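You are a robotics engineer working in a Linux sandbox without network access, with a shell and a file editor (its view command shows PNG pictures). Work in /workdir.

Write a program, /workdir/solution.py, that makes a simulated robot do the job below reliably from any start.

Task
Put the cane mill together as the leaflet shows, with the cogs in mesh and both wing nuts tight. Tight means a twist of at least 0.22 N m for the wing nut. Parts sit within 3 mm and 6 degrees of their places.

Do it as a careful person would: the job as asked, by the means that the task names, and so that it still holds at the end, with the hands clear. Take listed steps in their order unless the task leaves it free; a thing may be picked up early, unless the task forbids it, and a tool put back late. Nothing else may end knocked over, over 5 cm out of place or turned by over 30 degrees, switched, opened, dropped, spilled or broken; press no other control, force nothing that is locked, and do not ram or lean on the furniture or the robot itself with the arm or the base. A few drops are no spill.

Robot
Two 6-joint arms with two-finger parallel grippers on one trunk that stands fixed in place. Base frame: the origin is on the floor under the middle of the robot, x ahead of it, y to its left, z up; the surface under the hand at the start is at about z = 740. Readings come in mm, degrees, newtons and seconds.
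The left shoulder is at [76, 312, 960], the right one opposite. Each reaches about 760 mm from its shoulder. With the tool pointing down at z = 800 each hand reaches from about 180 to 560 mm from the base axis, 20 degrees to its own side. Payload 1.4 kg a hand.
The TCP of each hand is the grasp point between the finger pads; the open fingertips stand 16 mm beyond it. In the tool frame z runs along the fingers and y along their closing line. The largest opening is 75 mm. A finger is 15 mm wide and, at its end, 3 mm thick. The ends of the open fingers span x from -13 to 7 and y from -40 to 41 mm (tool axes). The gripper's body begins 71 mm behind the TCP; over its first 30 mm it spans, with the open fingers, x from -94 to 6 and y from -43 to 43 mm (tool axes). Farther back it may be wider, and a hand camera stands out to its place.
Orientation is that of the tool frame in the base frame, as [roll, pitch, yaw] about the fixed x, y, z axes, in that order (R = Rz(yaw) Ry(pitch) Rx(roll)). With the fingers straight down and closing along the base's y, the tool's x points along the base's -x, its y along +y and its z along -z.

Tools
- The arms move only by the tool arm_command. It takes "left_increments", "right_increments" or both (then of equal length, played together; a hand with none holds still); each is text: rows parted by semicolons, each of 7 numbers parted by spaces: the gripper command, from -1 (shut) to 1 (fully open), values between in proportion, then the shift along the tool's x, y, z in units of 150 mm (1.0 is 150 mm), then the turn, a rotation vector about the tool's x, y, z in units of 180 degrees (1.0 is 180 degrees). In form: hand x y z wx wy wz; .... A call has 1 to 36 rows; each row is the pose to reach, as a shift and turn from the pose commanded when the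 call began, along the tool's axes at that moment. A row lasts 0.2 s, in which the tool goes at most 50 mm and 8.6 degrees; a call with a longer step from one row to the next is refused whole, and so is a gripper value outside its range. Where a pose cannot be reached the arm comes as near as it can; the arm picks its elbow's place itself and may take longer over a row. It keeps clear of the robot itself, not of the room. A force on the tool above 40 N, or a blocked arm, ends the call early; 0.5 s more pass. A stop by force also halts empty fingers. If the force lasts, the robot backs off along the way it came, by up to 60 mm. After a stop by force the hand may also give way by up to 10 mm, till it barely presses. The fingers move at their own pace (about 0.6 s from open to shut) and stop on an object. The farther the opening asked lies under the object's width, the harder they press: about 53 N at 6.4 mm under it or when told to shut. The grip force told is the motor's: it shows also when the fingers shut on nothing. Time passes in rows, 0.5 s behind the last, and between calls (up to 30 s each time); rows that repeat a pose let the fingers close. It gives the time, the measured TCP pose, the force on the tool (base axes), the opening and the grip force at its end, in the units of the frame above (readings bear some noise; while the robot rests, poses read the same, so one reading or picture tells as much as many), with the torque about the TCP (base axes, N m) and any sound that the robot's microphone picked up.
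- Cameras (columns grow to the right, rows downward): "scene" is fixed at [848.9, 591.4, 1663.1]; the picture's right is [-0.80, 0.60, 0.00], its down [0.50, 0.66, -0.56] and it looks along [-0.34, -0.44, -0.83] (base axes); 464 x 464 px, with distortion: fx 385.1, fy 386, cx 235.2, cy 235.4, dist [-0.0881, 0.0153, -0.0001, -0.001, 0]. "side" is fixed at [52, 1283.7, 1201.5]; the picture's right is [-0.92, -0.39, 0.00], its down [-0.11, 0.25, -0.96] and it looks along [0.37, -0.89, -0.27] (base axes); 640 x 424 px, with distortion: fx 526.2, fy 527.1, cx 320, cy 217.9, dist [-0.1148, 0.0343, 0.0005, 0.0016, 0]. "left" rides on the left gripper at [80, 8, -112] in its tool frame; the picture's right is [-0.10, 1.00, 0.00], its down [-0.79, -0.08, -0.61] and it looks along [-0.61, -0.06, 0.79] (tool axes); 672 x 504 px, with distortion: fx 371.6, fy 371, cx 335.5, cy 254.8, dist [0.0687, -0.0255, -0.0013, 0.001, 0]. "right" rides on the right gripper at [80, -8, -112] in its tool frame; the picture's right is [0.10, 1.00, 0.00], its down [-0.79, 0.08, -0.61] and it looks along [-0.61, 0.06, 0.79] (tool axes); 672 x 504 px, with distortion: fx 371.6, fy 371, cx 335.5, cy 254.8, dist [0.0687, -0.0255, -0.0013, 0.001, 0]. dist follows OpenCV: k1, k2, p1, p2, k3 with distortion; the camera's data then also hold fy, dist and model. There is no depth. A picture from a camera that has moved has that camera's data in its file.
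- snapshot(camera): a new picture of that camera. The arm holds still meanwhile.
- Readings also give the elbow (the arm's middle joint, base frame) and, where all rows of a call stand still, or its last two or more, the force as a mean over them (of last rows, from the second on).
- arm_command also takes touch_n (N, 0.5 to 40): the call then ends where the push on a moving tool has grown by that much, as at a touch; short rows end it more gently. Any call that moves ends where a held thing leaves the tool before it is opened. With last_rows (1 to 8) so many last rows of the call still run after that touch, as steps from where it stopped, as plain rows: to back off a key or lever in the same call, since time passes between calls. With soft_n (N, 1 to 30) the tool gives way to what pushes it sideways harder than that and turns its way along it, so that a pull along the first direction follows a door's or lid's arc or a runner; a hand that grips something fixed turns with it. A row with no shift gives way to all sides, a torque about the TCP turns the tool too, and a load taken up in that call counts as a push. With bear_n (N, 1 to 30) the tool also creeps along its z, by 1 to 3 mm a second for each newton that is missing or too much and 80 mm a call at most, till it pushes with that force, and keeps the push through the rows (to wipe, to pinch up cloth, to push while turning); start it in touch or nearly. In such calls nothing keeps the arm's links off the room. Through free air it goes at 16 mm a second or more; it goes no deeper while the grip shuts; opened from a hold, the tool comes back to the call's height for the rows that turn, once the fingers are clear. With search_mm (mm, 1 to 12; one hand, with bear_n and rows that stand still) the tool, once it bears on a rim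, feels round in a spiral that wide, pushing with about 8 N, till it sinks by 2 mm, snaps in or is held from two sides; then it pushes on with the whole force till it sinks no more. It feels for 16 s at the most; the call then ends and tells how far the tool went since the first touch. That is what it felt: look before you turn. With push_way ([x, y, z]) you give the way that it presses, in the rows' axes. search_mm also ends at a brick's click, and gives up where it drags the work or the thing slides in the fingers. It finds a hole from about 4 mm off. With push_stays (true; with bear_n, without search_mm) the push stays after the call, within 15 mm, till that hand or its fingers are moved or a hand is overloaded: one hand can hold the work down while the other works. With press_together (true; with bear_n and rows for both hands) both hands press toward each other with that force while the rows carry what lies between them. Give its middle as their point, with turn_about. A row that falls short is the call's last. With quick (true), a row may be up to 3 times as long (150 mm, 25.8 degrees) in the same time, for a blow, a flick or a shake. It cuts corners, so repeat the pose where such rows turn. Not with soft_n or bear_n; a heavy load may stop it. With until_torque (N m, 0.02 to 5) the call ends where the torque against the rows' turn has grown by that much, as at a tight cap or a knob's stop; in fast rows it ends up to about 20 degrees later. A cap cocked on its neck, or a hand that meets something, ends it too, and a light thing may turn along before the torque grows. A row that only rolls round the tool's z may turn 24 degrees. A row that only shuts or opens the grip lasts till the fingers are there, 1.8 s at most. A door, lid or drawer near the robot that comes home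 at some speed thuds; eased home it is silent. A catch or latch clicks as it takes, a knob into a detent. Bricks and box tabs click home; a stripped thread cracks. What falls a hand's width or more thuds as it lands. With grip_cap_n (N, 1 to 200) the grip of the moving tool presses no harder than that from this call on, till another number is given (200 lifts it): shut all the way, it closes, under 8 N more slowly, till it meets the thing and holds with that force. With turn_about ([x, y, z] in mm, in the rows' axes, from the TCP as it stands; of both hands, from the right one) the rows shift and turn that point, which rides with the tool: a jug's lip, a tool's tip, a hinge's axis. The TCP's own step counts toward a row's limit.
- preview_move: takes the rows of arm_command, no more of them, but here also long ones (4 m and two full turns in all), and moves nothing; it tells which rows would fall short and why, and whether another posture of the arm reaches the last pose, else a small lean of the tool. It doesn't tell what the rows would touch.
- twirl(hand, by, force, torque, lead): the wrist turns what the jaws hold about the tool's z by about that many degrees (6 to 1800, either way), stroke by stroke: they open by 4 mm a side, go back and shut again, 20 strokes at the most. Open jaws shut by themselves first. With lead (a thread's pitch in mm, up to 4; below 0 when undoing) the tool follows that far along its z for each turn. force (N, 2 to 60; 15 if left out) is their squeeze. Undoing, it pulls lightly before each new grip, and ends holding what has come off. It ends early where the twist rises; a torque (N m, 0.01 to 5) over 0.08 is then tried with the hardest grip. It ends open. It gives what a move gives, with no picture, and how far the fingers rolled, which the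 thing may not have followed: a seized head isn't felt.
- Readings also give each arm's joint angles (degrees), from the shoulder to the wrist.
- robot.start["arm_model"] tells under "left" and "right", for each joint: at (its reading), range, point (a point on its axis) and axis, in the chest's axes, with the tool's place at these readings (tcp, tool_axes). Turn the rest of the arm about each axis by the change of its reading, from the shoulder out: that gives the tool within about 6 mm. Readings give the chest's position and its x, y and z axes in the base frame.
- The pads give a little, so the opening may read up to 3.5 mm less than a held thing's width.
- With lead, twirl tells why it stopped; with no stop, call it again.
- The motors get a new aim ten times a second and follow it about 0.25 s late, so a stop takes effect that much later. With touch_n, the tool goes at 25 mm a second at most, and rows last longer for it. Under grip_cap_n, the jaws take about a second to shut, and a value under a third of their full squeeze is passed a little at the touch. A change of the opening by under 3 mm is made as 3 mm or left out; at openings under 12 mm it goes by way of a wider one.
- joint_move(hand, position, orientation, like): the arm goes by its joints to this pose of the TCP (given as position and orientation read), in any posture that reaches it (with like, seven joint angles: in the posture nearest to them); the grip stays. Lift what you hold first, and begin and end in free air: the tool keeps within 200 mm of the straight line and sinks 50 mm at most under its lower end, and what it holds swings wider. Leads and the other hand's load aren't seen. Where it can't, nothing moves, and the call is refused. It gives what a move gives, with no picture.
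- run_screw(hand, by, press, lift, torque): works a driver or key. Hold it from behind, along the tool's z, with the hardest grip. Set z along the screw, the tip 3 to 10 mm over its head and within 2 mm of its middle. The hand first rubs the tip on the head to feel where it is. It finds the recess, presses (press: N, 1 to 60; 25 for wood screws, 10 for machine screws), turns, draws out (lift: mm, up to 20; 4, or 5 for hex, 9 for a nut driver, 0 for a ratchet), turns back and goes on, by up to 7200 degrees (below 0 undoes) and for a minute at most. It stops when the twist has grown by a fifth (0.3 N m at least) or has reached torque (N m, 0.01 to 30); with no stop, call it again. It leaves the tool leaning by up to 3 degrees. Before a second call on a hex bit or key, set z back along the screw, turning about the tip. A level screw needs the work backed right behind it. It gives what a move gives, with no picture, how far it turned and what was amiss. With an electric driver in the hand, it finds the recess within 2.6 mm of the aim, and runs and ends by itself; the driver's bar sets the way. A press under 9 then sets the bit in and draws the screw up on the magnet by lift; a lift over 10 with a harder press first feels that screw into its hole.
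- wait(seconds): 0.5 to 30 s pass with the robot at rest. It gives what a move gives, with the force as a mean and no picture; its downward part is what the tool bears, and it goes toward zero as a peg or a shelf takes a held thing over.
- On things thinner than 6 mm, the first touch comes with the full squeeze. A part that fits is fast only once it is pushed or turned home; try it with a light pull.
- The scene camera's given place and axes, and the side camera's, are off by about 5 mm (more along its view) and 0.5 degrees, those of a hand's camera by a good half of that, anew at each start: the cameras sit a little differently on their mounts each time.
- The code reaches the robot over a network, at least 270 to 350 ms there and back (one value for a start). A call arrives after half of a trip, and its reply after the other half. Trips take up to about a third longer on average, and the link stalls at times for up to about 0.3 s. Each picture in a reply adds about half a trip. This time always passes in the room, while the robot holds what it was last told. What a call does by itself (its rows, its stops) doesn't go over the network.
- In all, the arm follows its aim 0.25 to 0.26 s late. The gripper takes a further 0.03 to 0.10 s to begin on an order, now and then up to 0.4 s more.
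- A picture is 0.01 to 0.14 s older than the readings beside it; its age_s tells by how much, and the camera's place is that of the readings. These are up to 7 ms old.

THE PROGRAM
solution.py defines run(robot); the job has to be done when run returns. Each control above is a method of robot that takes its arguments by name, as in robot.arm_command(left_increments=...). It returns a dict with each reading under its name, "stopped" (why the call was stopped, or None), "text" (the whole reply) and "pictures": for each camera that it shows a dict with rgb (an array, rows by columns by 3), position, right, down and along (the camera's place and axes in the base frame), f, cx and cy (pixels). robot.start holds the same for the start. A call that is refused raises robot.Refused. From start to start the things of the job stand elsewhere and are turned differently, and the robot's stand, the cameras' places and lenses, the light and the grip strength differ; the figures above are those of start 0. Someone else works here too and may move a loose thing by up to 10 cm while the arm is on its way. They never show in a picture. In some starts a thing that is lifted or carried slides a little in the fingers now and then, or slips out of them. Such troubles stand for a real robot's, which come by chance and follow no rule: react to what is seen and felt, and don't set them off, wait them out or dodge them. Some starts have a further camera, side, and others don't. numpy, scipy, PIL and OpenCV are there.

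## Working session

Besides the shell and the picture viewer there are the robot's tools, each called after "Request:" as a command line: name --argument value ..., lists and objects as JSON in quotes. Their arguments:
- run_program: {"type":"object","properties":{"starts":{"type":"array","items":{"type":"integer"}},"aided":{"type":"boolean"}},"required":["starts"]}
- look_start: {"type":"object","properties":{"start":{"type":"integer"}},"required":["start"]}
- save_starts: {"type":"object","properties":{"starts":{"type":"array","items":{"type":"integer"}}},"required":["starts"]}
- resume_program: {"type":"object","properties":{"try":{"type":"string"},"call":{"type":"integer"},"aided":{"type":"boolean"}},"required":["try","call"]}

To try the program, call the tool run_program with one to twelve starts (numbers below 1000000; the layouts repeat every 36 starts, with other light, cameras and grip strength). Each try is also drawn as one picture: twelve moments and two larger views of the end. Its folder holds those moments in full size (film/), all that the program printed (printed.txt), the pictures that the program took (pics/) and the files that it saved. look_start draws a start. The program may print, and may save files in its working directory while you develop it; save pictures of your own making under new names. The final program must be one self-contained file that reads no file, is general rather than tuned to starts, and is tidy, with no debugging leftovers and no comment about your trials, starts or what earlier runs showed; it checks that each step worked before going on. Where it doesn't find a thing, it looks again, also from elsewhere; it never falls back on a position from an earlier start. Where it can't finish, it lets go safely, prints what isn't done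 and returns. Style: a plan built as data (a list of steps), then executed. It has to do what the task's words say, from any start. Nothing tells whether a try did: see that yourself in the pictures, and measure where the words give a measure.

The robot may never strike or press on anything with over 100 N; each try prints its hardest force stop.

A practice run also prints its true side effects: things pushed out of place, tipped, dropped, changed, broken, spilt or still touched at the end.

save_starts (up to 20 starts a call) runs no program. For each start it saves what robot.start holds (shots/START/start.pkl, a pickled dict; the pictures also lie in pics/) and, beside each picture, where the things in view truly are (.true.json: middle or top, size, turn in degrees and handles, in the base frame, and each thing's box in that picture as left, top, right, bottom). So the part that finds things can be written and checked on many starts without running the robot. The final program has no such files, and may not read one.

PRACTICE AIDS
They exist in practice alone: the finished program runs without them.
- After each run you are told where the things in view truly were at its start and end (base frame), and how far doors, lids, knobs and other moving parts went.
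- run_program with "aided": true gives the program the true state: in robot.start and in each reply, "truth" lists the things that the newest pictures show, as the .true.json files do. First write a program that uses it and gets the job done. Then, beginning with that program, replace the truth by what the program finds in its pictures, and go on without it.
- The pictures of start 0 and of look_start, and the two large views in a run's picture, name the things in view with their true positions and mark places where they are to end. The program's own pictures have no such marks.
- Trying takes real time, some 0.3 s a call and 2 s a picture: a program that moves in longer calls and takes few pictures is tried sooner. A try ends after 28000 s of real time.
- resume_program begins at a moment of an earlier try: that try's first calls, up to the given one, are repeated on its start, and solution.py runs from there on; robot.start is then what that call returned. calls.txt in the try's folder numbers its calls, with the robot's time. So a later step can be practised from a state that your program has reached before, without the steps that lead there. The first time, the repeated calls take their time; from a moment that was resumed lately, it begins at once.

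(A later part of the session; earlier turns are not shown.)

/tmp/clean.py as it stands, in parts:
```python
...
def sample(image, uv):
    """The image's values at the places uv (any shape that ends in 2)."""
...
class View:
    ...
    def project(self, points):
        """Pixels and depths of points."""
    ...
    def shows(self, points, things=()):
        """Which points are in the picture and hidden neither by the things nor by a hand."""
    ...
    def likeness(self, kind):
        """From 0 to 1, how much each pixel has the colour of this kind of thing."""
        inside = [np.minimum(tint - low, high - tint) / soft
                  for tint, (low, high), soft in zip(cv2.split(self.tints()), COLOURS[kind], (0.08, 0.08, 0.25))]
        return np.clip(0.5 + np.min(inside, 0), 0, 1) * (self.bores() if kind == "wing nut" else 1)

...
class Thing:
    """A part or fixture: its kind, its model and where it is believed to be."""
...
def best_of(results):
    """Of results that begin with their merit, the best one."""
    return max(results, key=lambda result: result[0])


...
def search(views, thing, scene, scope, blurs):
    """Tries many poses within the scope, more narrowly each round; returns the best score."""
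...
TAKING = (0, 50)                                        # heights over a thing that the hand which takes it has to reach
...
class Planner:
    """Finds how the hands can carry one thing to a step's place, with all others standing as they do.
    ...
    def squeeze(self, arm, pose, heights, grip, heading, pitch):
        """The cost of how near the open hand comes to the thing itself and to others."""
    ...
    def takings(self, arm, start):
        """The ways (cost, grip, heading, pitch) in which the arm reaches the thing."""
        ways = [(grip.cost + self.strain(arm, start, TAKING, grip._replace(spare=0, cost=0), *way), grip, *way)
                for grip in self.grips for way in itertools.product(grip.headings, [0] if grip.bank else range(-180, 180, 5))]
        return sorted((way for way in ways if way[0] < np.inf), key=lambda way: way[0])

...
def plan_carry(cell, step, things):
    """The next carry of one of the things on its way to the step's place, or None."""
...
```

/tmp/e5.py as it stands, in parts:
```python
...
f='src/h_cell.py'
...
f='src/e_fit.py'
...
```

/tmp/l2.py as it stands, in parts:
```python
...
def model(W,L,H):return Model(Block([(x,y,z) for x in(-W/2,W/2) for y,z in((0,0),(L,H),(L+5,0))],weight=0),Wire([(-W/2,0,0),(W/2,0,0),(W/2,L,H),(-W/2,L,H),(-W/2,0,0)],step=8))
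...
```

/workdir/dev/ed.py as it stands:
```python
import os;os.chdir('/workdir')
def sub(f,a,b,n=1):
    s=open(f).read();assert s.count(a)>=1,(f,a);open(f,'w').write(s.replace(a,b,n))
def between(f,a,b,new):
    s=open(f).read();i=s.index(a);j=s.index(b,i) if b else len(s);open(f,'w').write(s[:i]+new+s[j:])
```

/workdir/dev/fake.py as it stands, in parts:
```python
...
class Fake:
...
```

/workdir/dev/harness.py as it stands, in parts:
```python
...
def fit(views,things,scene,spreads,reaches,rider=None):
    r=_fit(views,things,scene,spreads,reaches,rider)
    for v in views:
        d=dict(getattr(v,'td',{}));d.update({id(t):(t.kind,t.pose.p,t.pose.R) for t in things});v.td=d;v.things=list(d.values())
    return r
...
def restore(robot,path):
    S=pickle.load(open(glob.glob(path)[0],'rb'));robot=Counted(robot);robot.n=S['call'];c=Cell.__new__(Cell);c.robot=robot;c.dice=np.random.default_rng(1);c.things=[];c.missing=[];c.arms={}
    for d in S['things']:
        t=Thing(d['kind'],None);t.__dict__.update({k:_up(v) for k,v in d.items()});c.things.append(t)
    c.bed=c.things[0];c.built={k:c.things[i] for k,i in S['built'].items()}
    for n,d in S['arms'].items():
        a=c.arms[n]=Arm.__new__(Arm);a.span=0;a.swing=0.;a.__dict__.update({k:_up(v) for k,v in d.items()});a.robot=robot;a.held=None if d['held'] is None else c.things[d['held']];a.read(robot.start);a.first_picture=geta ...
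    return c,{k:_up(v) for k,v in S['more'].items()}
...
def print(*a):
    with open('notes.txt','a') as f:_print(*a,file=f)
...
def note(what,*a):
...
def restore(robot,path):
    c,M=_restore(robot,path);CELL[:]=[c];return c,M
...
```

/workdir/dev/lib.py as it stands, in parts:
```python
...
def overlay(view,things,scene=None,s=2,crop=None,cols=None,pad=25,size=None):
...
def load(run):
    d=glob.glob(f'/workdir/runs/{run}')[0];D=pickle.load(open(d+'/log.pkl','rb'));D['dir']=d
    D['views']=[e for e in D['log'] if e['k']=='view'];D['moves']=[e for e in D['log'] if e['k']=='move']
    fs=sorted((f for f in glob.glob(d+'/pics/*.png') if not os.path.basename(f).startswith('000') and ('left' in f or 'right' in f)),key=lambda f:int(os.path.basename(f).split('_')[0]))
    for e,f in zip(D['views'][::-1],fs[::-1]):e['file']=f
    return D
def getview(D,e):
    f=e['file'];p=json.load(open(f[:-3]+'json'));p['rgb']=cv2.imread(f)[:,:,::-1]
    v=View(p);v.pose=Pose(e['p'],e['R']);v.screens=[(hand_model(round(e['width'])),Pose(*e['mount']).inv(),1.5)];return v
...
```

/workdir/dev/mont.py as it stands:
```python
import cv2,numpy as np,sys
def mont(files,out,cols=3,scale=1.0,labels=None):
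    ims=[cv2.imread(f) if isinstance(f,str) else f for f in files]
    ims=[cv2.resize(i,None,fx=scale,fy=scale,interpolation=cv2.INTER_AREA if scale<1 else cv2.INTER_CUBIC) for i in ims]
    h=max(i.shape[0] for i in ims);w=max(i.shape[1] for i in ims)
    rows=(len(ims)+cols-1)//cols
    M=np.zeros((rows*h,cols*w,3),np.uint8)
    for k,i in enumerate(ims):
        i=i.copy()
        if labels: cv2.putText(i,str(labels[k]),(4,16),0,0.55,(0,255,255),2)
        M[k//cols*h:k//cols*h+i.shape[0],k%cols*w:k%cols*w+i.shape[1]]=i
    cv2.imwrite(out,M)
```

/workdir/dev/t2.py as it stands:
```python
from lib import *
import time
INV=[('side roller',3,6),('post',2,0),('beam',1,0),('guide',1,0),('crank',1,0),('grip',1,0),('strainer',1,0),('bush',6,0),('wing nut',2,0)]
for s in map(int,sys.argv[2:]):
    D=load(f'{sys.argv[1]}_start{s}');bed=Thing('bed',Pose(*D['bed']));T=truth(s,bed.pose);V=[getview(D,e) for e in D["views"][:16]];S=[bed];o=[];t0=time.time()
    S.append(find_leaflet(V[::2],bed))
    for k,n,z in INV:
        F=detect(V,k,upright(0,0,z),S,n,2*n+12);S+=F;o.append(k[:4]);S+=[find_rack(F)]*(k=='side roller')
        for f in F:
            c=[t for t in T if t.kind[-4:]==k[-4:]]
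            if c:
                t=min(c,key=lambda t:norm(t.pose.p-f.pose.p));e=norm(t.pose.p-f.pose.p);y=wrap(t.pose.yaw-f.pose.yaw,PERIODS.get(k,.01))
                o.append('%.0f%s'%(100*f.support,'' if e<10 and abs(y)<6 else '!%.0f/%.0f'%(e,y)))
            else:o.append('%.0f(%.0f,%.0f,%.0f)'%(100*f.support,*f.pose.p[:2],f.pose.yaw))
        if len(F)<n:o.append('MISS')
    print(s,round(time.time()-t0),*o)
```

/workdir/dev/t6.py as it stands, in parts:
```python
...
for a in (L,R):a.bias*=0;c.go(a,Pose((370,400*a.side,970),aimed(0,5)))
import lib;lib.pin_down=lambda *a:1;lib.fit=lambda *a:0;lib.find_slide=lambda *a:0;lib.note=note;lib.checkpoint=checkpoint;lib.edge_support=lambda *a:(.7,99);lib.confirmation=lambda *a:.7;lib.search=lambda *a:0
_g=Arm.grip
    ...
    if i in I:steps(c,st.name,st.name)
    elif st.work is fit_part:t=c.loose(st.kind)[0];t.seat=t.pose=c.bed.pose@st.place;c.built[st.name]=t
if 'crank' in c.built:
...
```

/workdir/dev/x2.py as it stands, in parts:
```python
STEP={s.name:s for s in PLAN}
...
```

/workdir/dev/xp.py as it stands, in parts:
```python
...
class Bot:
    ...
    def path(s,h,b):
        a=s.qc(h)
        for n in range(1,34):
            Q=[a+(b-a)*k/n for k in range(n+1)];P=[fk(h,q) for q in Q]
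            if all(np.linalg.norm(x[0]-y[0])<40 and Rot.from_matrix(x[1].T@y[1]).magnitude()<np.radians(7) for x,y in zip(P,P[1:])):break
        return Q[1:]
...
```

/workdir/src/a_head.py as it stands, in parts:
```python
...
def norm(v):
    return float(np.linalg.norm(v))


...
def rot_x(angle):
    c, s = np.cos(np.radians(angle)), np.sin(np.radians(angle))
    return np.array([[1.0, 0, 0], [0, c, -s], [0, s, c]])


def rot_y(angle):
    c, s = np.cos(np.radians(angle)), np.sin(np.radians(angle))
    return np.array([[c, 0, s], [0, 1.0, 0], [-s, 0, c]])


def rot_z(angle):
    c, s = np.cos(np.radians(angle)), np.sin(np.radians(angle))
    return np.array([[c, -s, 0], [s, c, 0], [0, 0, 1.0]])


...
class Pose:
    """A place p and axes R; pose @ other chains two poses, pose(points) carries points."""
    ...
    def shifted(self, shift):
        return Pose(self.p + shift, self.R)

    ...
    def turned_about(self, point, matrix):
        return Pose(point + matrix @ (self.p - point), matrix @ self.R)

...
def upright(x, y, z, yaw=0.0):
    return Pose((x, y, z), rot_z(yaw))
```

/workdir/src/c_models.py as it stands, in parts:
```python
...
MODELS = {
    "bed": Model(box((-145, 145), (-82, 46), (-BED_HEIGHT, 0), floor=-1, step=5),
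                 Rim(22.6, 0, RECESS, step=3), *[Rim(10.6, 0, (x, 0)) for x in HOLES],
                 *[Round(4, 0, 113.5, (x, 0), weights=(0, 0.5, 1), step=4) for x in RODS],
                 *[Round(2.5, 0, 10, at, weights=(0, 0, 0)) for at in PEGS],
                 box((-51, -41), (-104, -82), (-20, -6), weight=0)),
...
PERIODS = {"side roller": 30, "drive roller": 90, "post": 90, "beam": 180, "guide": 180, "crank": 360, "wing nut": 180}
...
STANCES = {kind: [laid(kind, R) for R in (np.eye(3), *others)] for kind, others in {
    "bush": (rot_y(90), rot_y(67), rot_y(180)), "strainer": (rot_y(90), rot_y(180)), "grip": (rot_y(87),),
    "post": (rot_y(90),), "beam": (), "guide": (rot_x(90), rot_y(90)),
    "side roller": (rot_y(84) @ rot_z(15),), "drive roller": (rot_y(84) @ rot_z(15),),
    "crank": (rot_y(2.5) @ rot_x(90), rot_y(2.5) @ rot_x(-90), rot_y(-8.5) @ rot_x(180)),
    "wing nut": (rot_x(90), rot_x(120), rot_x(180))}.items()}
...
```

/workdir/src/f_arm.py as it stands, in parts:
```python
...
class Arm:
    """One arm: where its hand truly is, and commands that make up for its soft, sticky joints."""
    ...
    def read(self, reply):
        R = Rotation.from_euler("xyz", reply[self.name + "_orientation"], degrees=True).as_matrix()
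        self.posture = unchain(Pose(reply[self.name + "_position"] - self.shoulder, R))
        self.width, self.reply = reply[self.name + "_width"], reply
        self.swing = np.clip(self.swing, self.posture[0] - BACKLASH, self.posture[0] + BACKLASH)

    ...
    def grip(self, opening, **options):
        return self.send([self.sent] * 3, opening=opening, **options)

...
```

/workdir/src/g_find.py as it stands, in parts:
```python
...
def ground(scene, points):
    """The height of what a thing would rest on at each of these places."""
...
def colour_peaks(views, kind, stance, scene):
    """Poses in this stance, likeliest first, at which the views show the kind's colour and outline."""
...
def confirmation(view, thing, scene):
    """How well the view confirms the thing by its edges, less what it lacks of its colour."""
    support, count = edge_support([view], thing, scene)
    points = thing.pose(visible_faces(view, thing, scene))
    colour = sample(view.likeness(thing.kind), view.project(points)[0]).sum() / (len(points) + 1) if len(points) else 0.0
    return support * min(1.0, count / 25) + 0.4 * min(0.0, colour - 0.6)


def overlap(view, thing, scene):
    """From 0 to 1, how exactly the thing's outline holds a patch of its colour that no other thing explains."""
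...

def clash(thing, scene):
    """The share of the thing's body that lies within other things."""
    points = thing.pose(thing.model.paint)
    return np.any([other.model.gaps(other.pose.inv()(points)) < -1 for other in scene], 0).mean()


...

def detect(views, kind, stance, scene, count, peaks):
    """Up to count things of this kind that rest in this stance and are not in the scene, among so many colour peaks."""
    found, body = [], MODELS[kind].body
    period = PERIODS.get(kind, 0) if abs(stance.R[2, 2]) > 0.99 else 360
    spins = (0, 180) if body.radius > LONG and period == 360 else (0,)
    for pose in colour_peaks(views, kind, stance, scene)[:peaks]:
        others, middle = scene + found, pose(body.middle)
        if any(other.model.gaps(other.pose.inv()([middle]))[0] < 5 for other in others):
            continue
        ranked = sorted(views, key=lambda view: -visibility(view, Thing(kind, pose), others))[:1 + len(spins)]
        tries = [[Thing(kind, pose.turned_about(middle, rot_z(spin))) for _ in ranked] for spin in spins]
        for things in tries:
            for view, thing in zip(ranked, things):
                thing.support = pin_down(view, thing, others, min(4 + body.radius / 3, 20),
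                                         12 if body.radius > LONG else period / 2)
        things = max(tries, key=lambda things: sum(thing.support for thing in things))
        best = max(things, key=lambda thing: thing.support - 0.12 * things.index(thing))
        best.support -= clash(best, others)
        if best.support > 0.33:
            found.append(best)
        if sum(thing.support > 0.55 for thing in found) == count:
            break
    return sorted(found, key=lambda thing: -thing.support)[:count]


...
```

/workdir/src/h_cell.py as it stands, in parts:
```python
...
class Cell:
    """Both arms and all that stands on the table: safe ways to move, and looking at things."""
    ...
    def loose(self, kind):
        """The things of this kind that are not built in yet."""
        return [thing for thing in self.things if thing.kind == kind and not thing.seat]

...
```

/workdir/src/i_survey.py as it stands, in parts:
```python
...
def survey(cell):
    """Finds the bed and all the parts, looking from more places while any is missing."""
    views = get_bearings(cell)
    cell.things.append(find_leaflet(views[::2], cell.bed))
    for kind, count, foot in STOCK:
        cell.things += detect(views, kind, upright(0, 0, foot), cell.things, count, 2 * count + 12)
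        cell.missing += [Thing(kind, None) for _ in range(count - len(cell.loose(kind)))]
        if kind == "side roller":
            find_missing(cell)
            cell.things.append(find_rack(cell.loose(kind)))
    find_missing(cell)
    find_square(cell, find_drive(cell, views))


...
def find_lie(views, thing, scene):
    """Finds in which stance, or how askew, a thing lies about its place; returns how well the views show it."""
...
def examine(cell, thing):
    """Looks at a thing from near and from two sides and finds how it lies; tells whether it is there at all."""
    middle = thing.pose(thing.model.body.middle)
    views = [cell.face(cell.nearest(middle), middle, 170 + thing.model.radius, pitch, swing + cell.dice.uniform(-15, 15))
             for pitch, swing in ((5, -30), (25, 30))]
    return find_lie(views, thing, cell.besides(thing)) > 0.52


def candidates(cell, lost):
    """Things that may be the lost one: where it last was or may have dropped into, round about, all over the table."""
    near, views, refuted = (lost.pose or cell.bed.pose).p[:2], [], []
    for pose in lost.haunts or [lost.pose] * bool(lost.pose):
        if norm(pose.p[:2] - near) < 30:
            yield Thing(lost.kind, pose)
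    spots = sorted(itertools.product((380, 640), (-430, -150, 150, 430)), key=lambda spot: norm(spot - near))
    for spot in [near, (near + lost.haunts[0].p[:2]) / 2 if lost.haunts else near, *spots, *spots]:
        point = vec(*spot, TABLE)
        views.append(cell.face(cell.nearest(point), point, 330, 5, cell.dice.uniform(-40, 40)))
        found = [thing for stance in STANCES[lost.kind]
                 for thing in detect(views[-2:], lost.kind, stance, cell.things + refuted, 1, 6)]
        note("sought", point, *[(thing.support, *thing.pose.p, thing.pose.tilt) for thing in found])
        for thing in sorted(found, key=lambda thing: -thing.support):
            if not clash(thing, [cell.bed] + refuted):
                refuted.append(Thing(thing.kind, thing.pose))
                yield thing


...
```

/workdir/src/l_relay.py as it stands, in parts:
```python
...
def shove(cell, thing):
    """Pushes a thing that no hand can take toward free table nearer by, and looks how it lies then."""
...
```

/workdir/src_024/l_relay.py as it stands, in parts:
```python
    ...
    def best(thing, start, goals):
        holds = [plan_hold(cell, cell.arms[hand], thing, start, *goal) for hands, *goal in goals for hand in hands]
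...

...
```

```bash
cd /workdir/dev; python3 - <<'EOF'
from ed import *
between('src/g_find.py','def detect(','    found, body = [], MODELS','''def detect(views, kind, stance, scene, count, peaks, least):
    """Up to count things of this kind that rest in this stance and are not in the scene yet.

    So many colour peaks are tried, and a thing needs the least support.
    """
''')
sub('src/g_find.py','if best.support > 0.33:','if best.support > least:')
sub('src/i_survey.py','2 * count + 12)','2 * count + 12, 0.33)')
sub('src/i_survey.py','refuted, 1, 6)','refuted, 1, 6, 0.25)')
sub('dev/t2.py','2*n+12)','2*n+12,.33)')
EOF
cat t10.py; cat > /tmp/f3.py <<'EOF'
import sys;sys.path.insert(0,'/workdir/dev')
from fake import *
import lib,time
os.chdir('/tmp');exec(open('/workdir/dev/harness.py').read());exec(open('/workdir/dev/x2.py').read());print=_print;lib.note=note
c,M=restore(Fake(105%36),'/workdir/runs/030_start105/cp_right_roller.pkl')
[t for t in c.things if t.kind=='leaflet'][0].pose=upright(746,-101.7,740,-86)
t=Thing('side roller',upright(0,0,740,-6)@STANCES['side roller'][1]);t.pose=t.pose.shifted((679.7-t.pose.p[0],23.8-t.pose.p[1],0));c.things.append(t)
t0=time.time();h=plan_carry(c,STEP['right roller'],[t]);print(h and (h.cost,h.arm.name,h.final,h.grip.point,(t.pose@h.tool).R[:,2]),time.time()-t0)
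EOF
python3 /tmp/f3.py
```

```text
"""planner dry run for strays: t10.py 'step,step' n [seed]"""
from fake import *
import time,lib;lib.note=lambda *a:0
exec(open('x2.py').read())
lib.examine=lambda *a:True;Cell.go=lambda *a,**k:0;Arm.slide=lambda *a,**k:0
rng=np.random.default_rng(int(sys.argv[3]) if len(sys.argv)>3 else 0)
for name in sys.argv[1].split(','):
  for si,st in enumerate(STANCES[STEP[name].kind]):
    if si==0:continue
    for n in range(int(sys.argv[2])):
        s=int(rng.integers(36));c=Cell(Fake(s));c.bed=Thing('bed',upright(520,40,774,-90));c.things=[c.bed]+truth(s)+[Thing('wing nut',upright(330,-250-60*k,740,s*37+50*k)) for k in (0,1)];o=[];t0=time.time()
        try:
          for step in PLAN:
            if step.work not in(fit_part,fit_crank):continue
            t=c.loose(step.kind)[0]
            if step.name==name:break
            t.seat=t.pose=c.bed.pose@step.place
        except IndexError:continue
        home=t.pose.p[:2]
        for _ in range(200):
            u=rng.uniform()**2;p=home*(1-u)+u*vec(520,40)+rng.normal(0,30,2);t.pose=upright(*p,740,rng.uniform(0,360))@st
            if min(x.model.gaps(x.pose.inv()(t.pose(t.model.skin(5)))).min() for x in c.besides(t))>0:break
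        gap=min(x.model.gaps(x.pose.inv()(t.pose(t.model.skin(5)))).min() for x in c.besides(t))
        o.append('%s gap%.0f'%(t.pose.p[:2].round(),gap))
        for _ in range(6):
            h=plan_carry(c,step,[t])
            if not h:
                p0=t.pose.p;t1=time.time()
                try:shove(c,t)
                except Trouble as e:o.append('NONE '+str(e));break
                o.append('shove %s %.0fs'%((t.pose.p-p0)[:2].round(),time.time()-t1));continue
            z=(t.pose@h.tool).R;y=(h.goal@h.tool).R;hd=lambda R:np.degrees(np.arctan2(-R[0,1],R[1,1]));pi=lambda R:np.degrees(np.arcsin(-R[2,0]))
            o.append('g%s%s p%.0f>%.0f h%.0f>%.0f c%.0f %s'%([(g.point,g.width,g.pad,g.bank) for g in GRIPS[t.kind]].index((h.grip.point,h.grip.width,h.grip.pad,h.grip.bank))+100*(h.grip.spare<8),h.arm.name[0],pi(z),pi(y),hd(z),hd(y),h.cost,'DONE' if h.final else 'T%.0f'%h.goal.tilt))
            if h.final:break
            g=h.goal;S=min(STANCES[t.kind],key=lambda S:abs(S.tilt-g.tilt)+100*(t.kind=='bush' and 60<S.tilt<80))
            if abs(S.tilt-g.tilt)>3:
                ax=np.cross(UP,g.R[:,2]);g=g.turned_about(g(t.model.middle),turn(ax/norm(ax)*(S.tilt-g.tilt)));g=g.shifted(UP*(740-g(t.model.corners)[:,2].min()))
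            t.pose=g
        print(name,'T%.0f'%st.tilt,s,'%.0fs'%(time.time()-t0),' | '.join(o),flush=True)
None 9.925475120544434
```

```bash
cd /workdir/dev; cat > /tmp/f4.py <<'EOF'
import sys;sys.path.insert(0,'/workdir/dev')
from lib import *
import time,lib
lib.note=lambda *a:print(*[np.round(x,2) if not isinstance(x,str) else x for x in a])
D=load('030_start105');bed=Thing('bed',Pose(*D['bed']));E={e['call']:e for e in D['views']};S=[bed,Thing('leaflet',upright(746,-101.7,740,-86))];ims=[]
for cs in ((99,101),(192,194),(53,57)):
    V=[getview(D,E[c]) for c in cs];t=Thing('side roller',upright(705,21,740));t0=time.time();print(find_lie(V,t,S),time.time()-t0,clash(t,S))
    ims+=[overlay(v,[t],S,crop='auto',size=460)[::-1,::-1][:460,:460] for v in V]
cv2.imwrite('m0.png',np.vstack([np.hstack(ims[i::2]) for i in (0,1)]))
EOF
python3 /tmp/f4.py
```

```text
examined side roller 0.78 [679.67  23.77 762.47] 80.79 [ 0.98 -0.1   0.16] [0.64 0.41] [78.28 81.  ] [78.16 81.  ] [74.11 79.  ] [74.06 79.  ]
0.7836383500308783 7.931607961654663 0.06060606060606061
examined side roller 0.71 [682.48  23.19 756.89] 78.96 [ 0.98 -0.1   0.19] [0.69 0.58] [70.64 81.  ] [70.45 79.  ] [ 63.46 100.  ] [ 63.26 101.  ]
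0.7079210199926078 7.758246183395386 0.13636363636363635
examined side roller 0.77 [679.69  24.57 765.63] 82.07 [ 0.98 -0.12  0.14] [0.54 0.48] [76.48 82.  ] [76.03 82.  ] [75.62 79.  ] [74.71 79.  ]
0.7671296758821557 8.509129524230957 0.06060606060606061
```

View /workdir/dev/m0.png

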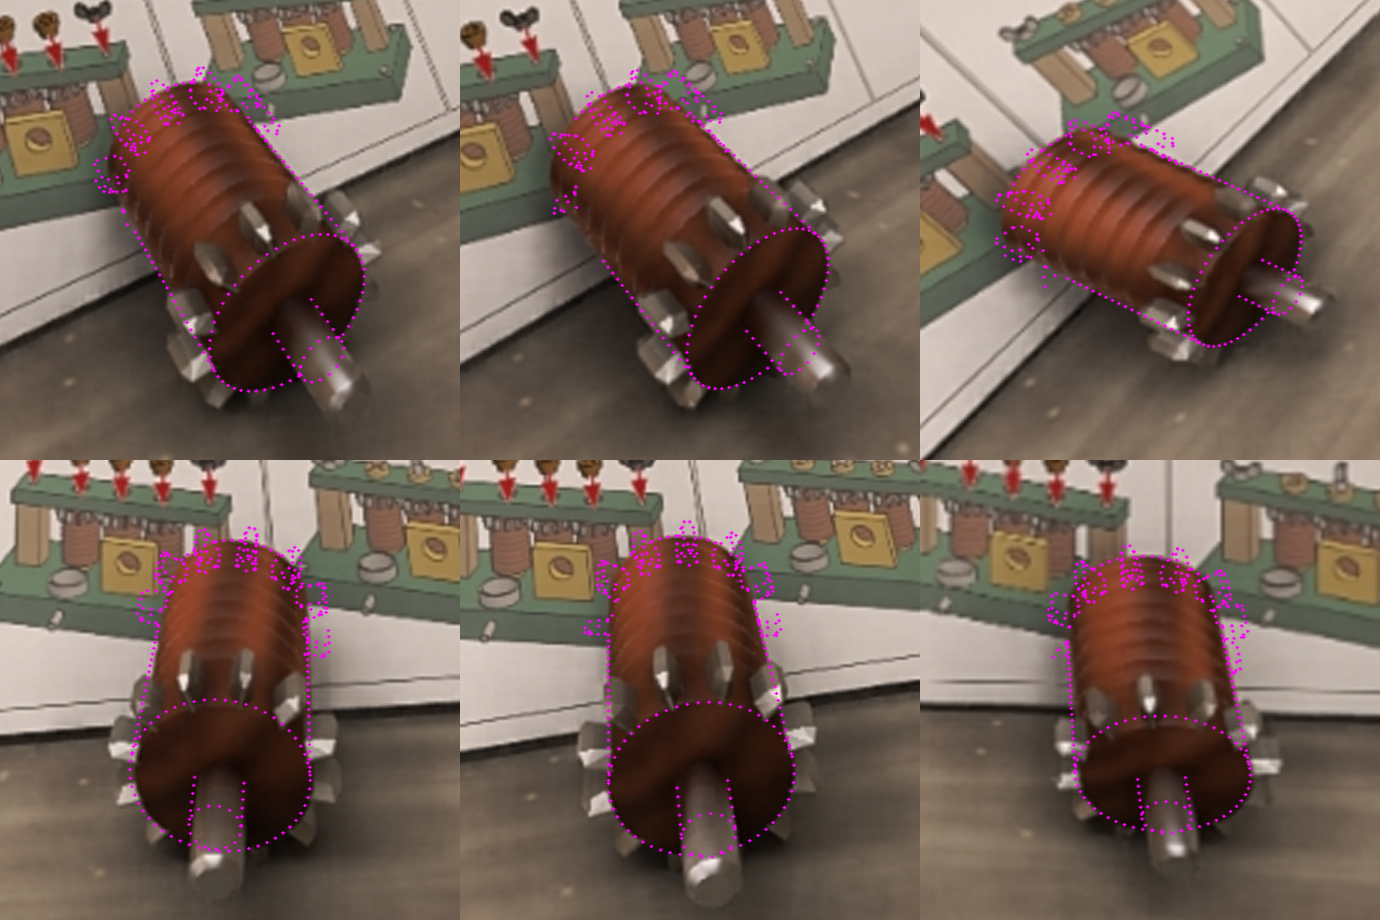

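```bash
cd /workdir/dev; python3 - <<'EOF'
from ed import *
between('src/i_survey.py','def find_lie(','def examine(','''def likely_lies(views, thing, scene):
    """Poses in all stances and turns, at the thing's place and at the strongest patch of its colour near by."""
    body = thing.model.body
    middle = thing.pose(body.middle)
    for stance in STANCES[thing.kind]:
        peaks = [pose(body.middle) for pose in colour_peaks(views, thing.kind, stance, scene)[:3]]
        peaks = [peak for peak in peaks if norm(peak - middle) < 130][:1]
        spins = range(0, PERIODS.get(thing.kind, 30) if abs(stance.R[2, 2]) > 0.99 else 360, 30)
        for spot, spin in itertools.product([middle] + [peak for peak in peaks if norm((peak - middle)[:2]) > 10], spins):
            pose = upright(0, 0, ground(scene, spot[None])[0], spin) @ stance
            yield pose.shifted((spot - pose(body.middle)) * (1, 1, 0))


def find_lie(views, thing, scene):
    """Finds in which stance, or how askew, a thing lies about its place; returns how well two views show it."""
    second, starts = views[1].pose, list(likely_lies(views, thing, scene))

    def attempt(start, shift, askew, bonus=0.0):
        thing.pose, views[1].pose = start, second
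        if shift:
            search(views, thing, scene, loose(shift, shift, 4 + 8 * askew, 12 * askew, 12 * askew, 15), (10, 6, 4, 2))
        fit(views, [thing], scene, {thing: loose(3, 3, 3, *[1 + 6 * askew] * 2, 6), views[1]: loose(2, 2, 2, 0, 0, 0)},
            (6, 4, 3, 2, 1.5, 1, 1))
        shown = np.mean([confirmation(view, thing, scene) + 0.6 * overlap(view, thing, scene) for view in views])
        return shown - clash(thing, scene) * (not bonus) - 0.06 * askew + bonus, thing.pose

    known = thing.pose
    found = [attempt(known, 0, 0, 0.03), attempt(known, 12, 1)]
    found += [attempt(start, 12, askew) for start in starts for askew in (0, 1)]
    best, period = best_of(found)[1], PERIODS.get(thing.kind, 0)
    for flip, spin in itertools.product((0, 180), {0, period / 3, 2 * period / 3}):
        found.append(attempt(best @ Pose().turned_about(thing.model.body.middle, rot_x(flip) @ rot_z(spin)), 0, 1))
    merit, thing.pose = best_of(found)
    note("examined", thing.kind, round(merit, 2), thing.pose.p, thing.pose.tilt, thing.pose.R[:, 2], *[(f[0] * 100, round(f[1].tilt)) for f in sorted(found, key=lambda f: -f[0])[1:5] + found[-3:]])
    return merit


''')
EOF
python3 /tmp/f4.py; python3 /tmp/f1.py | grep exam
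```

```text
examined side roller 0.78 [679.67  23.77 762.47] 80.79 [ 0.98 -0.1   0.16] [78.28 81.  ] [78.16 81.  ] [74.11 79.  ] [74.06 79.  ] [ 73.62 101.  ] [ 72.57 100.  ] [ 73.43 100.  ]
0.7836383500308786 8.10220456123352 0.06060606060606061
examined side roller 0.73 [682.17  23.44 757.23] 79.08 [ 0.98 -0.1   0.19] [70.79 79.  ] [70.64 81.  ] [70.45 79.  ] [70.26 79.  ] [ 63.94 101.  ] [ 66.37 100.  ] [ 66.25 101.  ]
0.7260428201484772 8.21251106262207 0.10606060606060606
examined side roller 0.77 [679.69  24.57 765.63] 82.07 [ 0.98 -0.12  0.14] [76.48 82.  ] [76.03 82.  ] [75.62 79.  ] [74.71 79.  ] [ 69.07 100.  ] [ 70.23 100.  ] [ 70.92 100.  ]
0.7671296758821557 7.698592901229858 0.06060606060606061
examined bush 0.94 [377.11 326.28 762.57] 177.38 [ 0.04 -0.01 -1.  ] [ 87.07 180.  ] [84.81  1.  ] [80.02  1.  ] [ 79.93 179.  ] [ 79.93 179.  ] [ 94.1 177. ] [73.68  2.  ]
examined bush 0.79 [392.43 331.81 748.69] 66.87 [0.92 0.04 0.39] [77.69 67.  ] [70.37 71.  ] [69.8 73. ] [67.91 75.  ] [ 48.5 154. ] [70.37 71.  ] [ 40.18 118.  ]
```

```bash
cd /workdir/dev; python3 - <<'EOF'
from ed import *
sub('src/g_find.py','def clash(','''def wrong_cog(view, thing):
    """From 0 to 1, how much the view shows a roller's red where its steel teeth should be."""
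    points = thing.pose([rot_z(30 * k) @ (24, 0, 76.5) for k in range(12)])
    points = points[view.shows(points, [Thing(thing.kind, thing.pose, thing.model.body)])]
    if not thing.kind.endswith("roller") or not len(points):
        return 0.0
    return sample(view.likeness(thing.kind), view.project(points)[0]).mean()


def clash(''')
sub('src/i_survey.py','''        shown = np.mean([confirmation(view, thing, scene) + 0.6 * overlap(view, thing, scene) for view in views])
''','''        shown = np.mean([confirmation(view, thing, scene) + 0.6 * overlap(view, thing, scene) - 0.4 * wrong_cog(view, thing)
                         for view in views])
''')
EOF
python3 /tmp/f4.py
```

```text
examined side roller 0.72 [780.96  12.55 778.68] 100.34 [-0.98  0.1  -0.18] [ 71.73 101.  ] [ 71.19 100.  ] [ 70.44 100.  ] [59.1 81. ] [53.4 79. ] [54.99 79.  ] [56.95 79.  ]
0.7205204273147772 8.317268133163452 0.10606060606060606
examined side roller 0.67 [781.61  13.61 776.42] 100.52 [-0.98  0.1  -0.18] [ 65.12 100.  ] [ 62.11 100.  ] [53.42 80.  ] [53.08 79.  ] [44.84 79.  ] [53.08 79.  ] [53.42 80.  ]
0.6694862585006951 8.769942045211792 0.12121212121212122
examined side roller 0.71 [780.7   12.37 780.54] 100.06 [-0.98  0.1  -0.17] [ 70.34 100.  ] [ 69.46 100.  ] [59.31 82.  ] [59.29 82.  ] [ 71.07 100.  ] [ 69.46 100.  ] [ 70.34 100.  ]
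0.7106606943122689 8.623484373092651 0.09090909090909091
```

View /workdir/dev/m0.png

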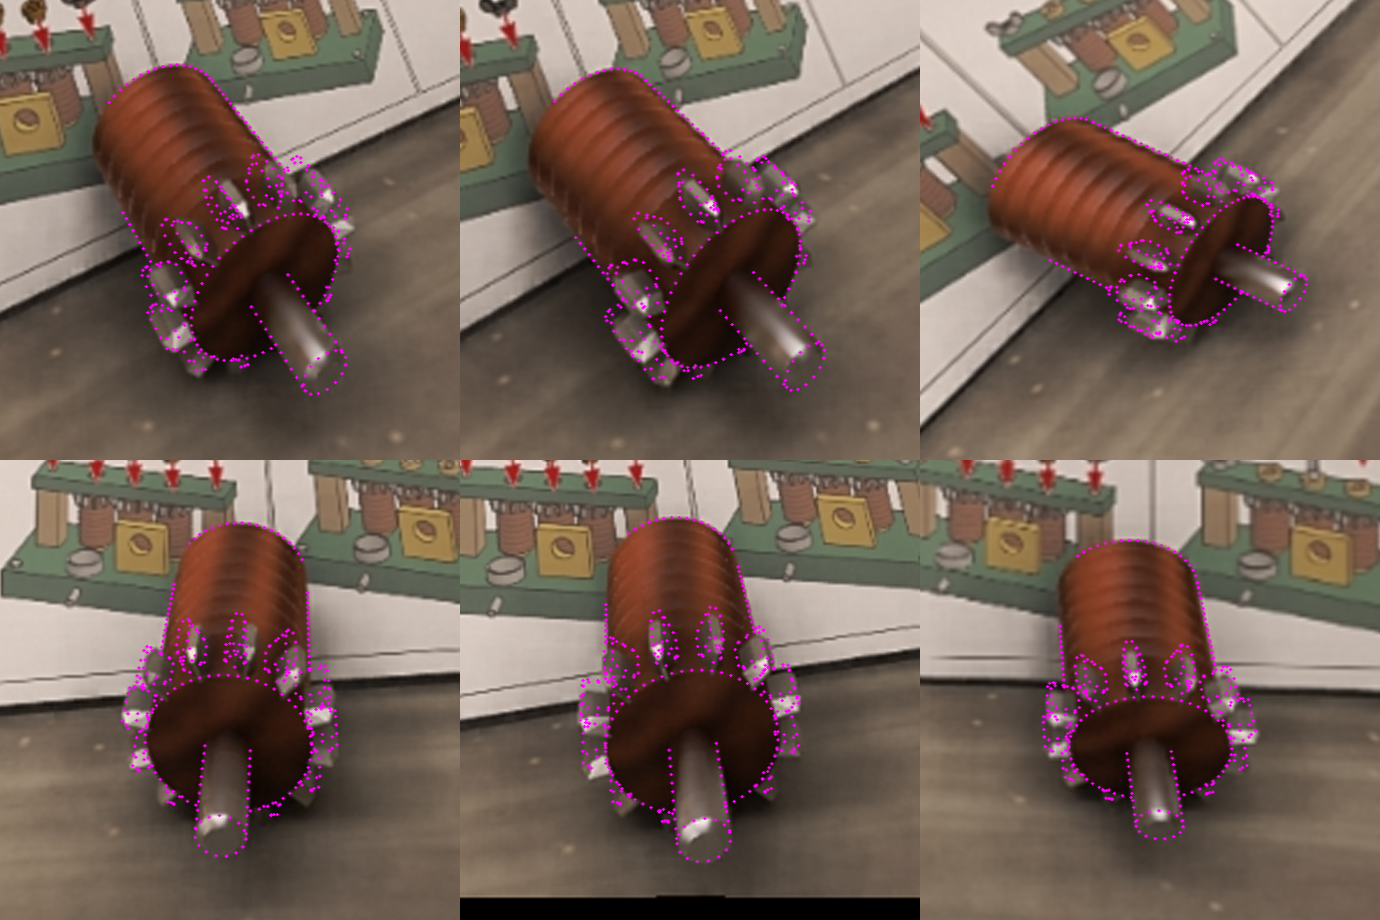

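```bash
cd /workdir/dev; python3 - <<'EOF'
s=open('/tmp/f3.py').read()
i=s.index("t=Thing('side roller'");j=s.index('\n',i)
open('/tmp/f3.py','w').write(s[:i]+"t=Thing('side roller',Pose((781,12.5,778.7),rot_z(174)@rot_y(100.3)));c.things.append(t)"+s[j:]+'''
P=Planner(c,t,STEP['right roller'])
for a in c.arms.values():
    T=P.takings(a,t.pose);print(a.name,len(T),[(round(w[0]),w[1].point[2],w[2],w[3],P.squeeze(a,t.pose,TAKING,*w[1:])) for w in T[:12]])
lib.examine=lambda *a:True;Cell.go=lambda *a,**k:0;Arm.slide=lambda *a,**k:0
try:shove(c,t)
except Trouble as e:print(e)
''')
EOF
python3 /tmp/f3.py
```

```text
None 10.681421041488647
left 58 [(9, 104, 190, -50, inf), (9, 104, 180, -45, inf), (9, 104, 180, -50, inf), (11, 104, 190, -45, inf), (11, 104, 200, -50, inf), (12, 104, 180, -40, inf), (12, 104, 200, -45, inf), (13, 104, 200, -55, inf), (14, 104, 170, -45, inf), (14, 104, 190, -40, inf), (15, 104, 180, -35, inf), (15, 104, 170, -40, inf)]
right 18 [(14, 104, 160, -45, inf), (17, 104, 160, -40, inf), (18, 104, 170, -40, inf), (19, 104, 160, -50, inf), (20, 104, 170, -35, inf), (20, 104, 160, -35, inf), (22, 104, 180, -30, inf), (22, 104, 160, -45, inf), (22, 104, 170, -30, inf), (23, 104, 160, -30, inf), (25, 104, 160, -40, inf), (26, 104, 170, -40, inf)]
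the side roller lies so that no hand gets at it
```

```bash
cd /workdir/dev; sed -i 's/lib.find_slide=lambda \*a:0/lib.find_held=lambda *a:0;lib.find_camera=lambda *a:0;lib.examine=lambda *a:1/; s/elif st.work is fit_part:/elif st.work in(fit_part,fit_crank):/' t6.py; (timeout 400 python3 t6.py 0 7 9 11 12 > /tmp/oa 2>&1 & timeout 400 python3 t6.py 13 14 18 20 21 22 23 > /tmp/ob 2>&1; wait); grep -v 'aimed\|sunk\|pressed\|stroke\|gripped\| nut 0\|far\|near\|twist' /tmp/oa /tmp/ob | cut -c1-170 | tail -90
```

```text
/tmp/oa:strainer
/tmp/oa:    2 0 plan True right 4.8 [ 3.8  3.2 -8.7] 0.0 0.0 18.0
/tmp/oa:    12 0 took 44.0 [-0.2  0.8  0.1] [-0.  -0.2  0.4]
/tmp/oa:    16 0 staged [ 0.8  0.7 31.8] [ 0.  -0.  -0.1] F [-0.2  0.8  0.1]
/tmp/oa:    19 0 looked [ 0.8  0.7 19.8] [ 0.  -0.  -0.1] F [-0.2  0.8  0.1]
/tmp/oa:    23 0 home [ 1.   0.5 -1.4] [-0.1 -0.  -0.1] F [-0.2  0.8  0.1]
/tmp/oa:    27 0 left [0. 0. 0. 0. 0. 0.] 0.7 0.6 0.6 0.6 0.6 0.6
/tmp/oa:drive roller
/tmp/oa:    27 0 plan True left 4.4 [ 3.7 -2.1 -9.1] 0.0 0.0 106.0
/tmp/oa:    37 0 took 12.0 [ 0.3 -0.5  1. ] [-0.1 -0.1  0.4]
/tmp/oa:    43 0 staged [-22.5  13.4  49. ] [ 0.  -0.   0.1] F [ 0.3 -0.5  1. ]
/tmp/oa:    47 0 looked [-0.8  0.7 25. ] [ 0.  -0.   0.1] F [ 0.3 -0.5  1. ] [0. 0. 0. 0. 0. 0.]
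/tmp/oa:    51 0 home [-0.9  0.5 -2. ] [-0.   0.   0.1] F [ 0.3 -0.5  1. ]
/tmp/oa:    55 0 left [0. 0. 0. 0. 0. 0.] 0.7 0.6 0.6 0.6 0.6 0.6
/tmp/oa:left post square
/tmp/oa:    59 0 square 0.7 0.0
/tmp/oa:guide
/tmp/oa:    59 0 plan True right 13.4 [ 7.1  0.  -7.1] 0.0 0.0 48.0
/tmp/oa:    69 0 took 66.0 [-0.2  0.8  0.1] [ 0.  -0.3  0.3]
/tmp/oa:    73 0 staged [  0.7 -17.3  44.1] [ 0.   0.  -0.1] F [-0.2  0.8  0.1]
/tmp/oa:    77 0 looked [-0.8 -0.5 20.1] [0.  0.  0.1] F [-0.2  0.8  0.1]
/tmp/oa:    81 0 home [-0.7 -0.8 -2.3] [-0.  -0.   0.1] F [-0.2  0.8  0.1]
/tmp/oa:    85 0 left [0. 0. 0. 0. 0. 0.] 0.7 0.6 0.6 0.6 0.6 0.6
/tmp/oa:beam
/tmp/oa:    85 0 plan False right 19.8 [ 0.   1.7 -9.8] 0.0 0.0 11.0
/tmp/oa:    96 0 took 44.0 [-0.2  0.8  0.1] [-0.1 -0.   0.3]
/tmp/oa:    101 0 down [ 0.5  0.8 -1.8] [ 0.   0.  -0.1] F [-0.2  0.8  0.1]
/tmp/oa:    104 0 rests True [0. 0. 0. 0. 0. 0.]
/tmp/oa:    104 0 plan True left 14.4 [ 0.  -6.4 -7.7] 0.0 0.0 11.0
/tmp/oa:    116 0 took 44.0 [ 0.3 -0.5  1. ] [ 0.5 -0.   0.4]
/tmp/oa:    120 0 staged [ 1.1 -0.4 78.5] [ 0.1 -0.1 -0.1] F [ 0.3 -0.5  1. ]
/tmp/oa:    124 0 looked [ 1.1 -0.3 42.2] [ 0.  -0.1 -0.1] F [ 0.3 -0.5  1. ]
/tmp/oa:    128 0 home [ 1.  -0.4 -1.8] [ 0.  -0.  -0.1] F [ 0.3 -0.5  1. ]
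/tmp/oa:    132 0 left [0. 0. 0. 0. 0. 0.] 0.7 0.6 0.6 0.6 0.6 0.6
/tmp/ob:right wing nut
/tmp/ob:    2 0 plan True right 9.3 [ 1.4  4.  -9.1] 0.0 0.0 10.0
/tmp/ob:    12 0 took 16.4 [-0.2  0.8  0.1] [0.1 0.  0.4]
/tmp/ob:    16 0 staged [ 0.9  0.4 28.5] [-0.  -0.  -0.1] F [-0.2  0.8  0.1]
/tmp/ob:    19 0 looked [ 0.9  0.4 16.5] [-0.  -0.  -0.1] F [-0.2  0.8  0.1]
/tmp/ob:    27 0 left [0. 0. 0. 0. 0. 0.] 0.7 0.6 0.6 0.6 0.6 0.6
/tmp/ob:right wing nut tight
/tmp/ob:    27 0 pitch 25 -38.6
/tmp/ob:middle upper bush
/tmp/ob:    112 0 plan True left 5.4 [ 4.3 -2.5 -8.7] 0.0 0.0 17.0
/tmp/ob:    122 0 took 28.0 [ 0.3 -0.5  1. ] [ 0.  -0.1  0.4]
/tmp/ob:    127 0 staged [-0.9  0.5 70.5] [0.  0.  0.1] F [ 0.3 -0.5  1. ]
/tmp/ob:    130 0 looked [-0.9  0.5 58.5] [0.  0.  0.1] F [ 0.3 -0.5  1. ] [0. 0. 0. 0. 0. 0.] [0. 0. 0. 0. 0. 0.]
/tmp/ob:    134 0 home [-1.   0.2 -0.4] [-0.1  0.   0.1] F [ 0.3 -0.5  1. ]
/tmp/ob:    138 0 left [0. 0. 0. 0. 0. 0.] 0.7 0.6 0.6 0.6 0.6 0.6
/tmp/ob:crank
/tmp/ob:    142 0 square end 0.7 0.7 0.7 [0. 0. 0. 0. 0. 0.]
/tmp/ob:    144 0 square end 1.4 1.4 1.4 [0. 0. 0. 0. 0. 0.]
/tmp/ob:    146 0 square end 2.1 2.1 2.1 [0. 0. 0. 0. 0. 0.]
/tmp/ob:    148 0 square end 2.8 2.8 2.8 [0. 0. 0. 0. 0. 0.]
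/tmp/ob:    148 0 plan False right 13.7 [  0.   0. -10.] 0.0 0.0 22.5
/tmp/ob:    158 0 took 26.0 [-0.2  0.8  0.1] [ 0.  -0.1  0.3]
/tmp/ob:    162 0 down [-0.8 -0.3 -2. ] [-0.  -0.   0.1] F [-0.2  0.8  0.1]
/tmp/ob:    165 0 rests True [0. 0. 0. 0. 0. 0.]
/tmp/ob:    165 0 plan True left 9.4 [ 6.4 -0.  -7.7] 0.0 0.0 22.5
/tmp/ob:    176 0 took 26.0 [ 0.3 -0.5  1. ] [-0.  -0.2  0.3]
/tmp/ob:    180 0 staged [ 0.9 -0.5 36.8] [ 0.  -0.  -0.1] F [ 0.3 -0.5  1. ]
/tmp/ob:    183 0 looked [ 0.9 -0.4 25. ] [ 0.  -0.  -0.1] F [ 0.3 -0.5  1. ] [0. 0. 0. 0. 0. 0.]
/tmp/ob:    187 0 home [ 0.8 -0.7 -2.3] [-0.1  0.  -0.1] F [ 0.3 -0.5  1. ]
/tmp/ob:    191 0 left [0. 0. 0. 0. 0. 0.] 0.7 0.6 0.6 0.6 0.6 0.6
/tmp/ob:crank square
/tmp/ob:    194 0 square 0.7 0.0
/tmp/ob:grip
/tmp/ob:    194 0 plan True right 5.0 [ 4.3  2.5 -8.7] 0.0 0.0 26.0
/tmp/ob:    204 0 took 25.0 [-0.2  0.8  0.1] [ 0.  -0.   0.4]
/tmp/ob:    208 0 staged [ 0.9  0.4 53. ] [-0.  -0.  -0.1] F [-0.2  0.8  0.1]
/tmp/ob:    211 0 looked [ 0.9  0.4 41. ] [-0.  -0.  -0.1] F [-0.2  0.8  0.1] [ 0.  0.  0. -0.  0. -0.]
/tmp/ob:    215 0 home [ 1.   0.2 -2.3] [-0.1 -0.  -0.1] F [-0.2  0.8  0.1]
/tmp/ob:    219 0 left [0. 0. 0. 0. 0. 0.] 0.7 0.6 0.6 0.6 0.6 0.6
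/tmp/ob:crank still square
/tmp/ob:    222 0 square 0.7 0.0
/tmp/ob:    224 0 square 0.7 -12.0
/tmp/ob:    237 0 square 0.7 0.1
```

```bash
cd /workdir; ls; ls src dev; wc -l src/*; ls runs | tail -20
```

```text
dev
pics
runs
shots
solution.py
src
src_024
src_028
start0
dev:
S5.pkl
__pycache__
an1.py
an2.py
an3.py
an4.py
an5.py
an6.py
bed.pkl
beds0.pkl
build.py
col.pkl
ed.py
fake.py
fitarm.py
fitbed.py
fitfinger.py
fitfinger0.py
fitnut.py
fitparts.py
fitparts2.py
fitparts3.py
frame5.py
harness.py
kin0.py
lg.py
lib.py
m0.png
m1.png
m2.png
mont.py
sba.py
src_v1
t1.py
t10.py
t11.py
t2.py
t3.py
t4.py
t5.py
t6.py
t7.py
t8.py
t9.py
views5.pkl
views5t.pkl
vw.py
x1.py
x2.py
x3.py
xp.py

src:
a_head.py
b_solids.py
c_models.py
d_vision.py
e_fit.py
f_arm.py
g_find.py
h_cell.py
i_survey.py
j_grasp.py
k_put.py
l_relay.py
m_nut.py
y_plan.py
   103 src/a_head.py
   167 src/b_solids.py
   131 src/c_models.py
   187 src/d_vision.py
   109 src/e_fit.py
   340 src/f_arm.py
   141 src/g_find.py
   257 src/h_cell.py
   266 src/i_survey.py
   248 src/j_grasp.py
   136 src/k_put.py
   157 src/l_relay.py
   105 src/m_nut.py
    83 src/y_plan.py
  2430 total
024_start69
025_start59
026_start59
027_start59
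028_start15
028_start2
028_start21
028_start28
028_start49
028_start59
028_start66
028_start8
029_start100
029_start101
029_start102
029_start103
030_start104
030_start105
030_start106
030_start107
```

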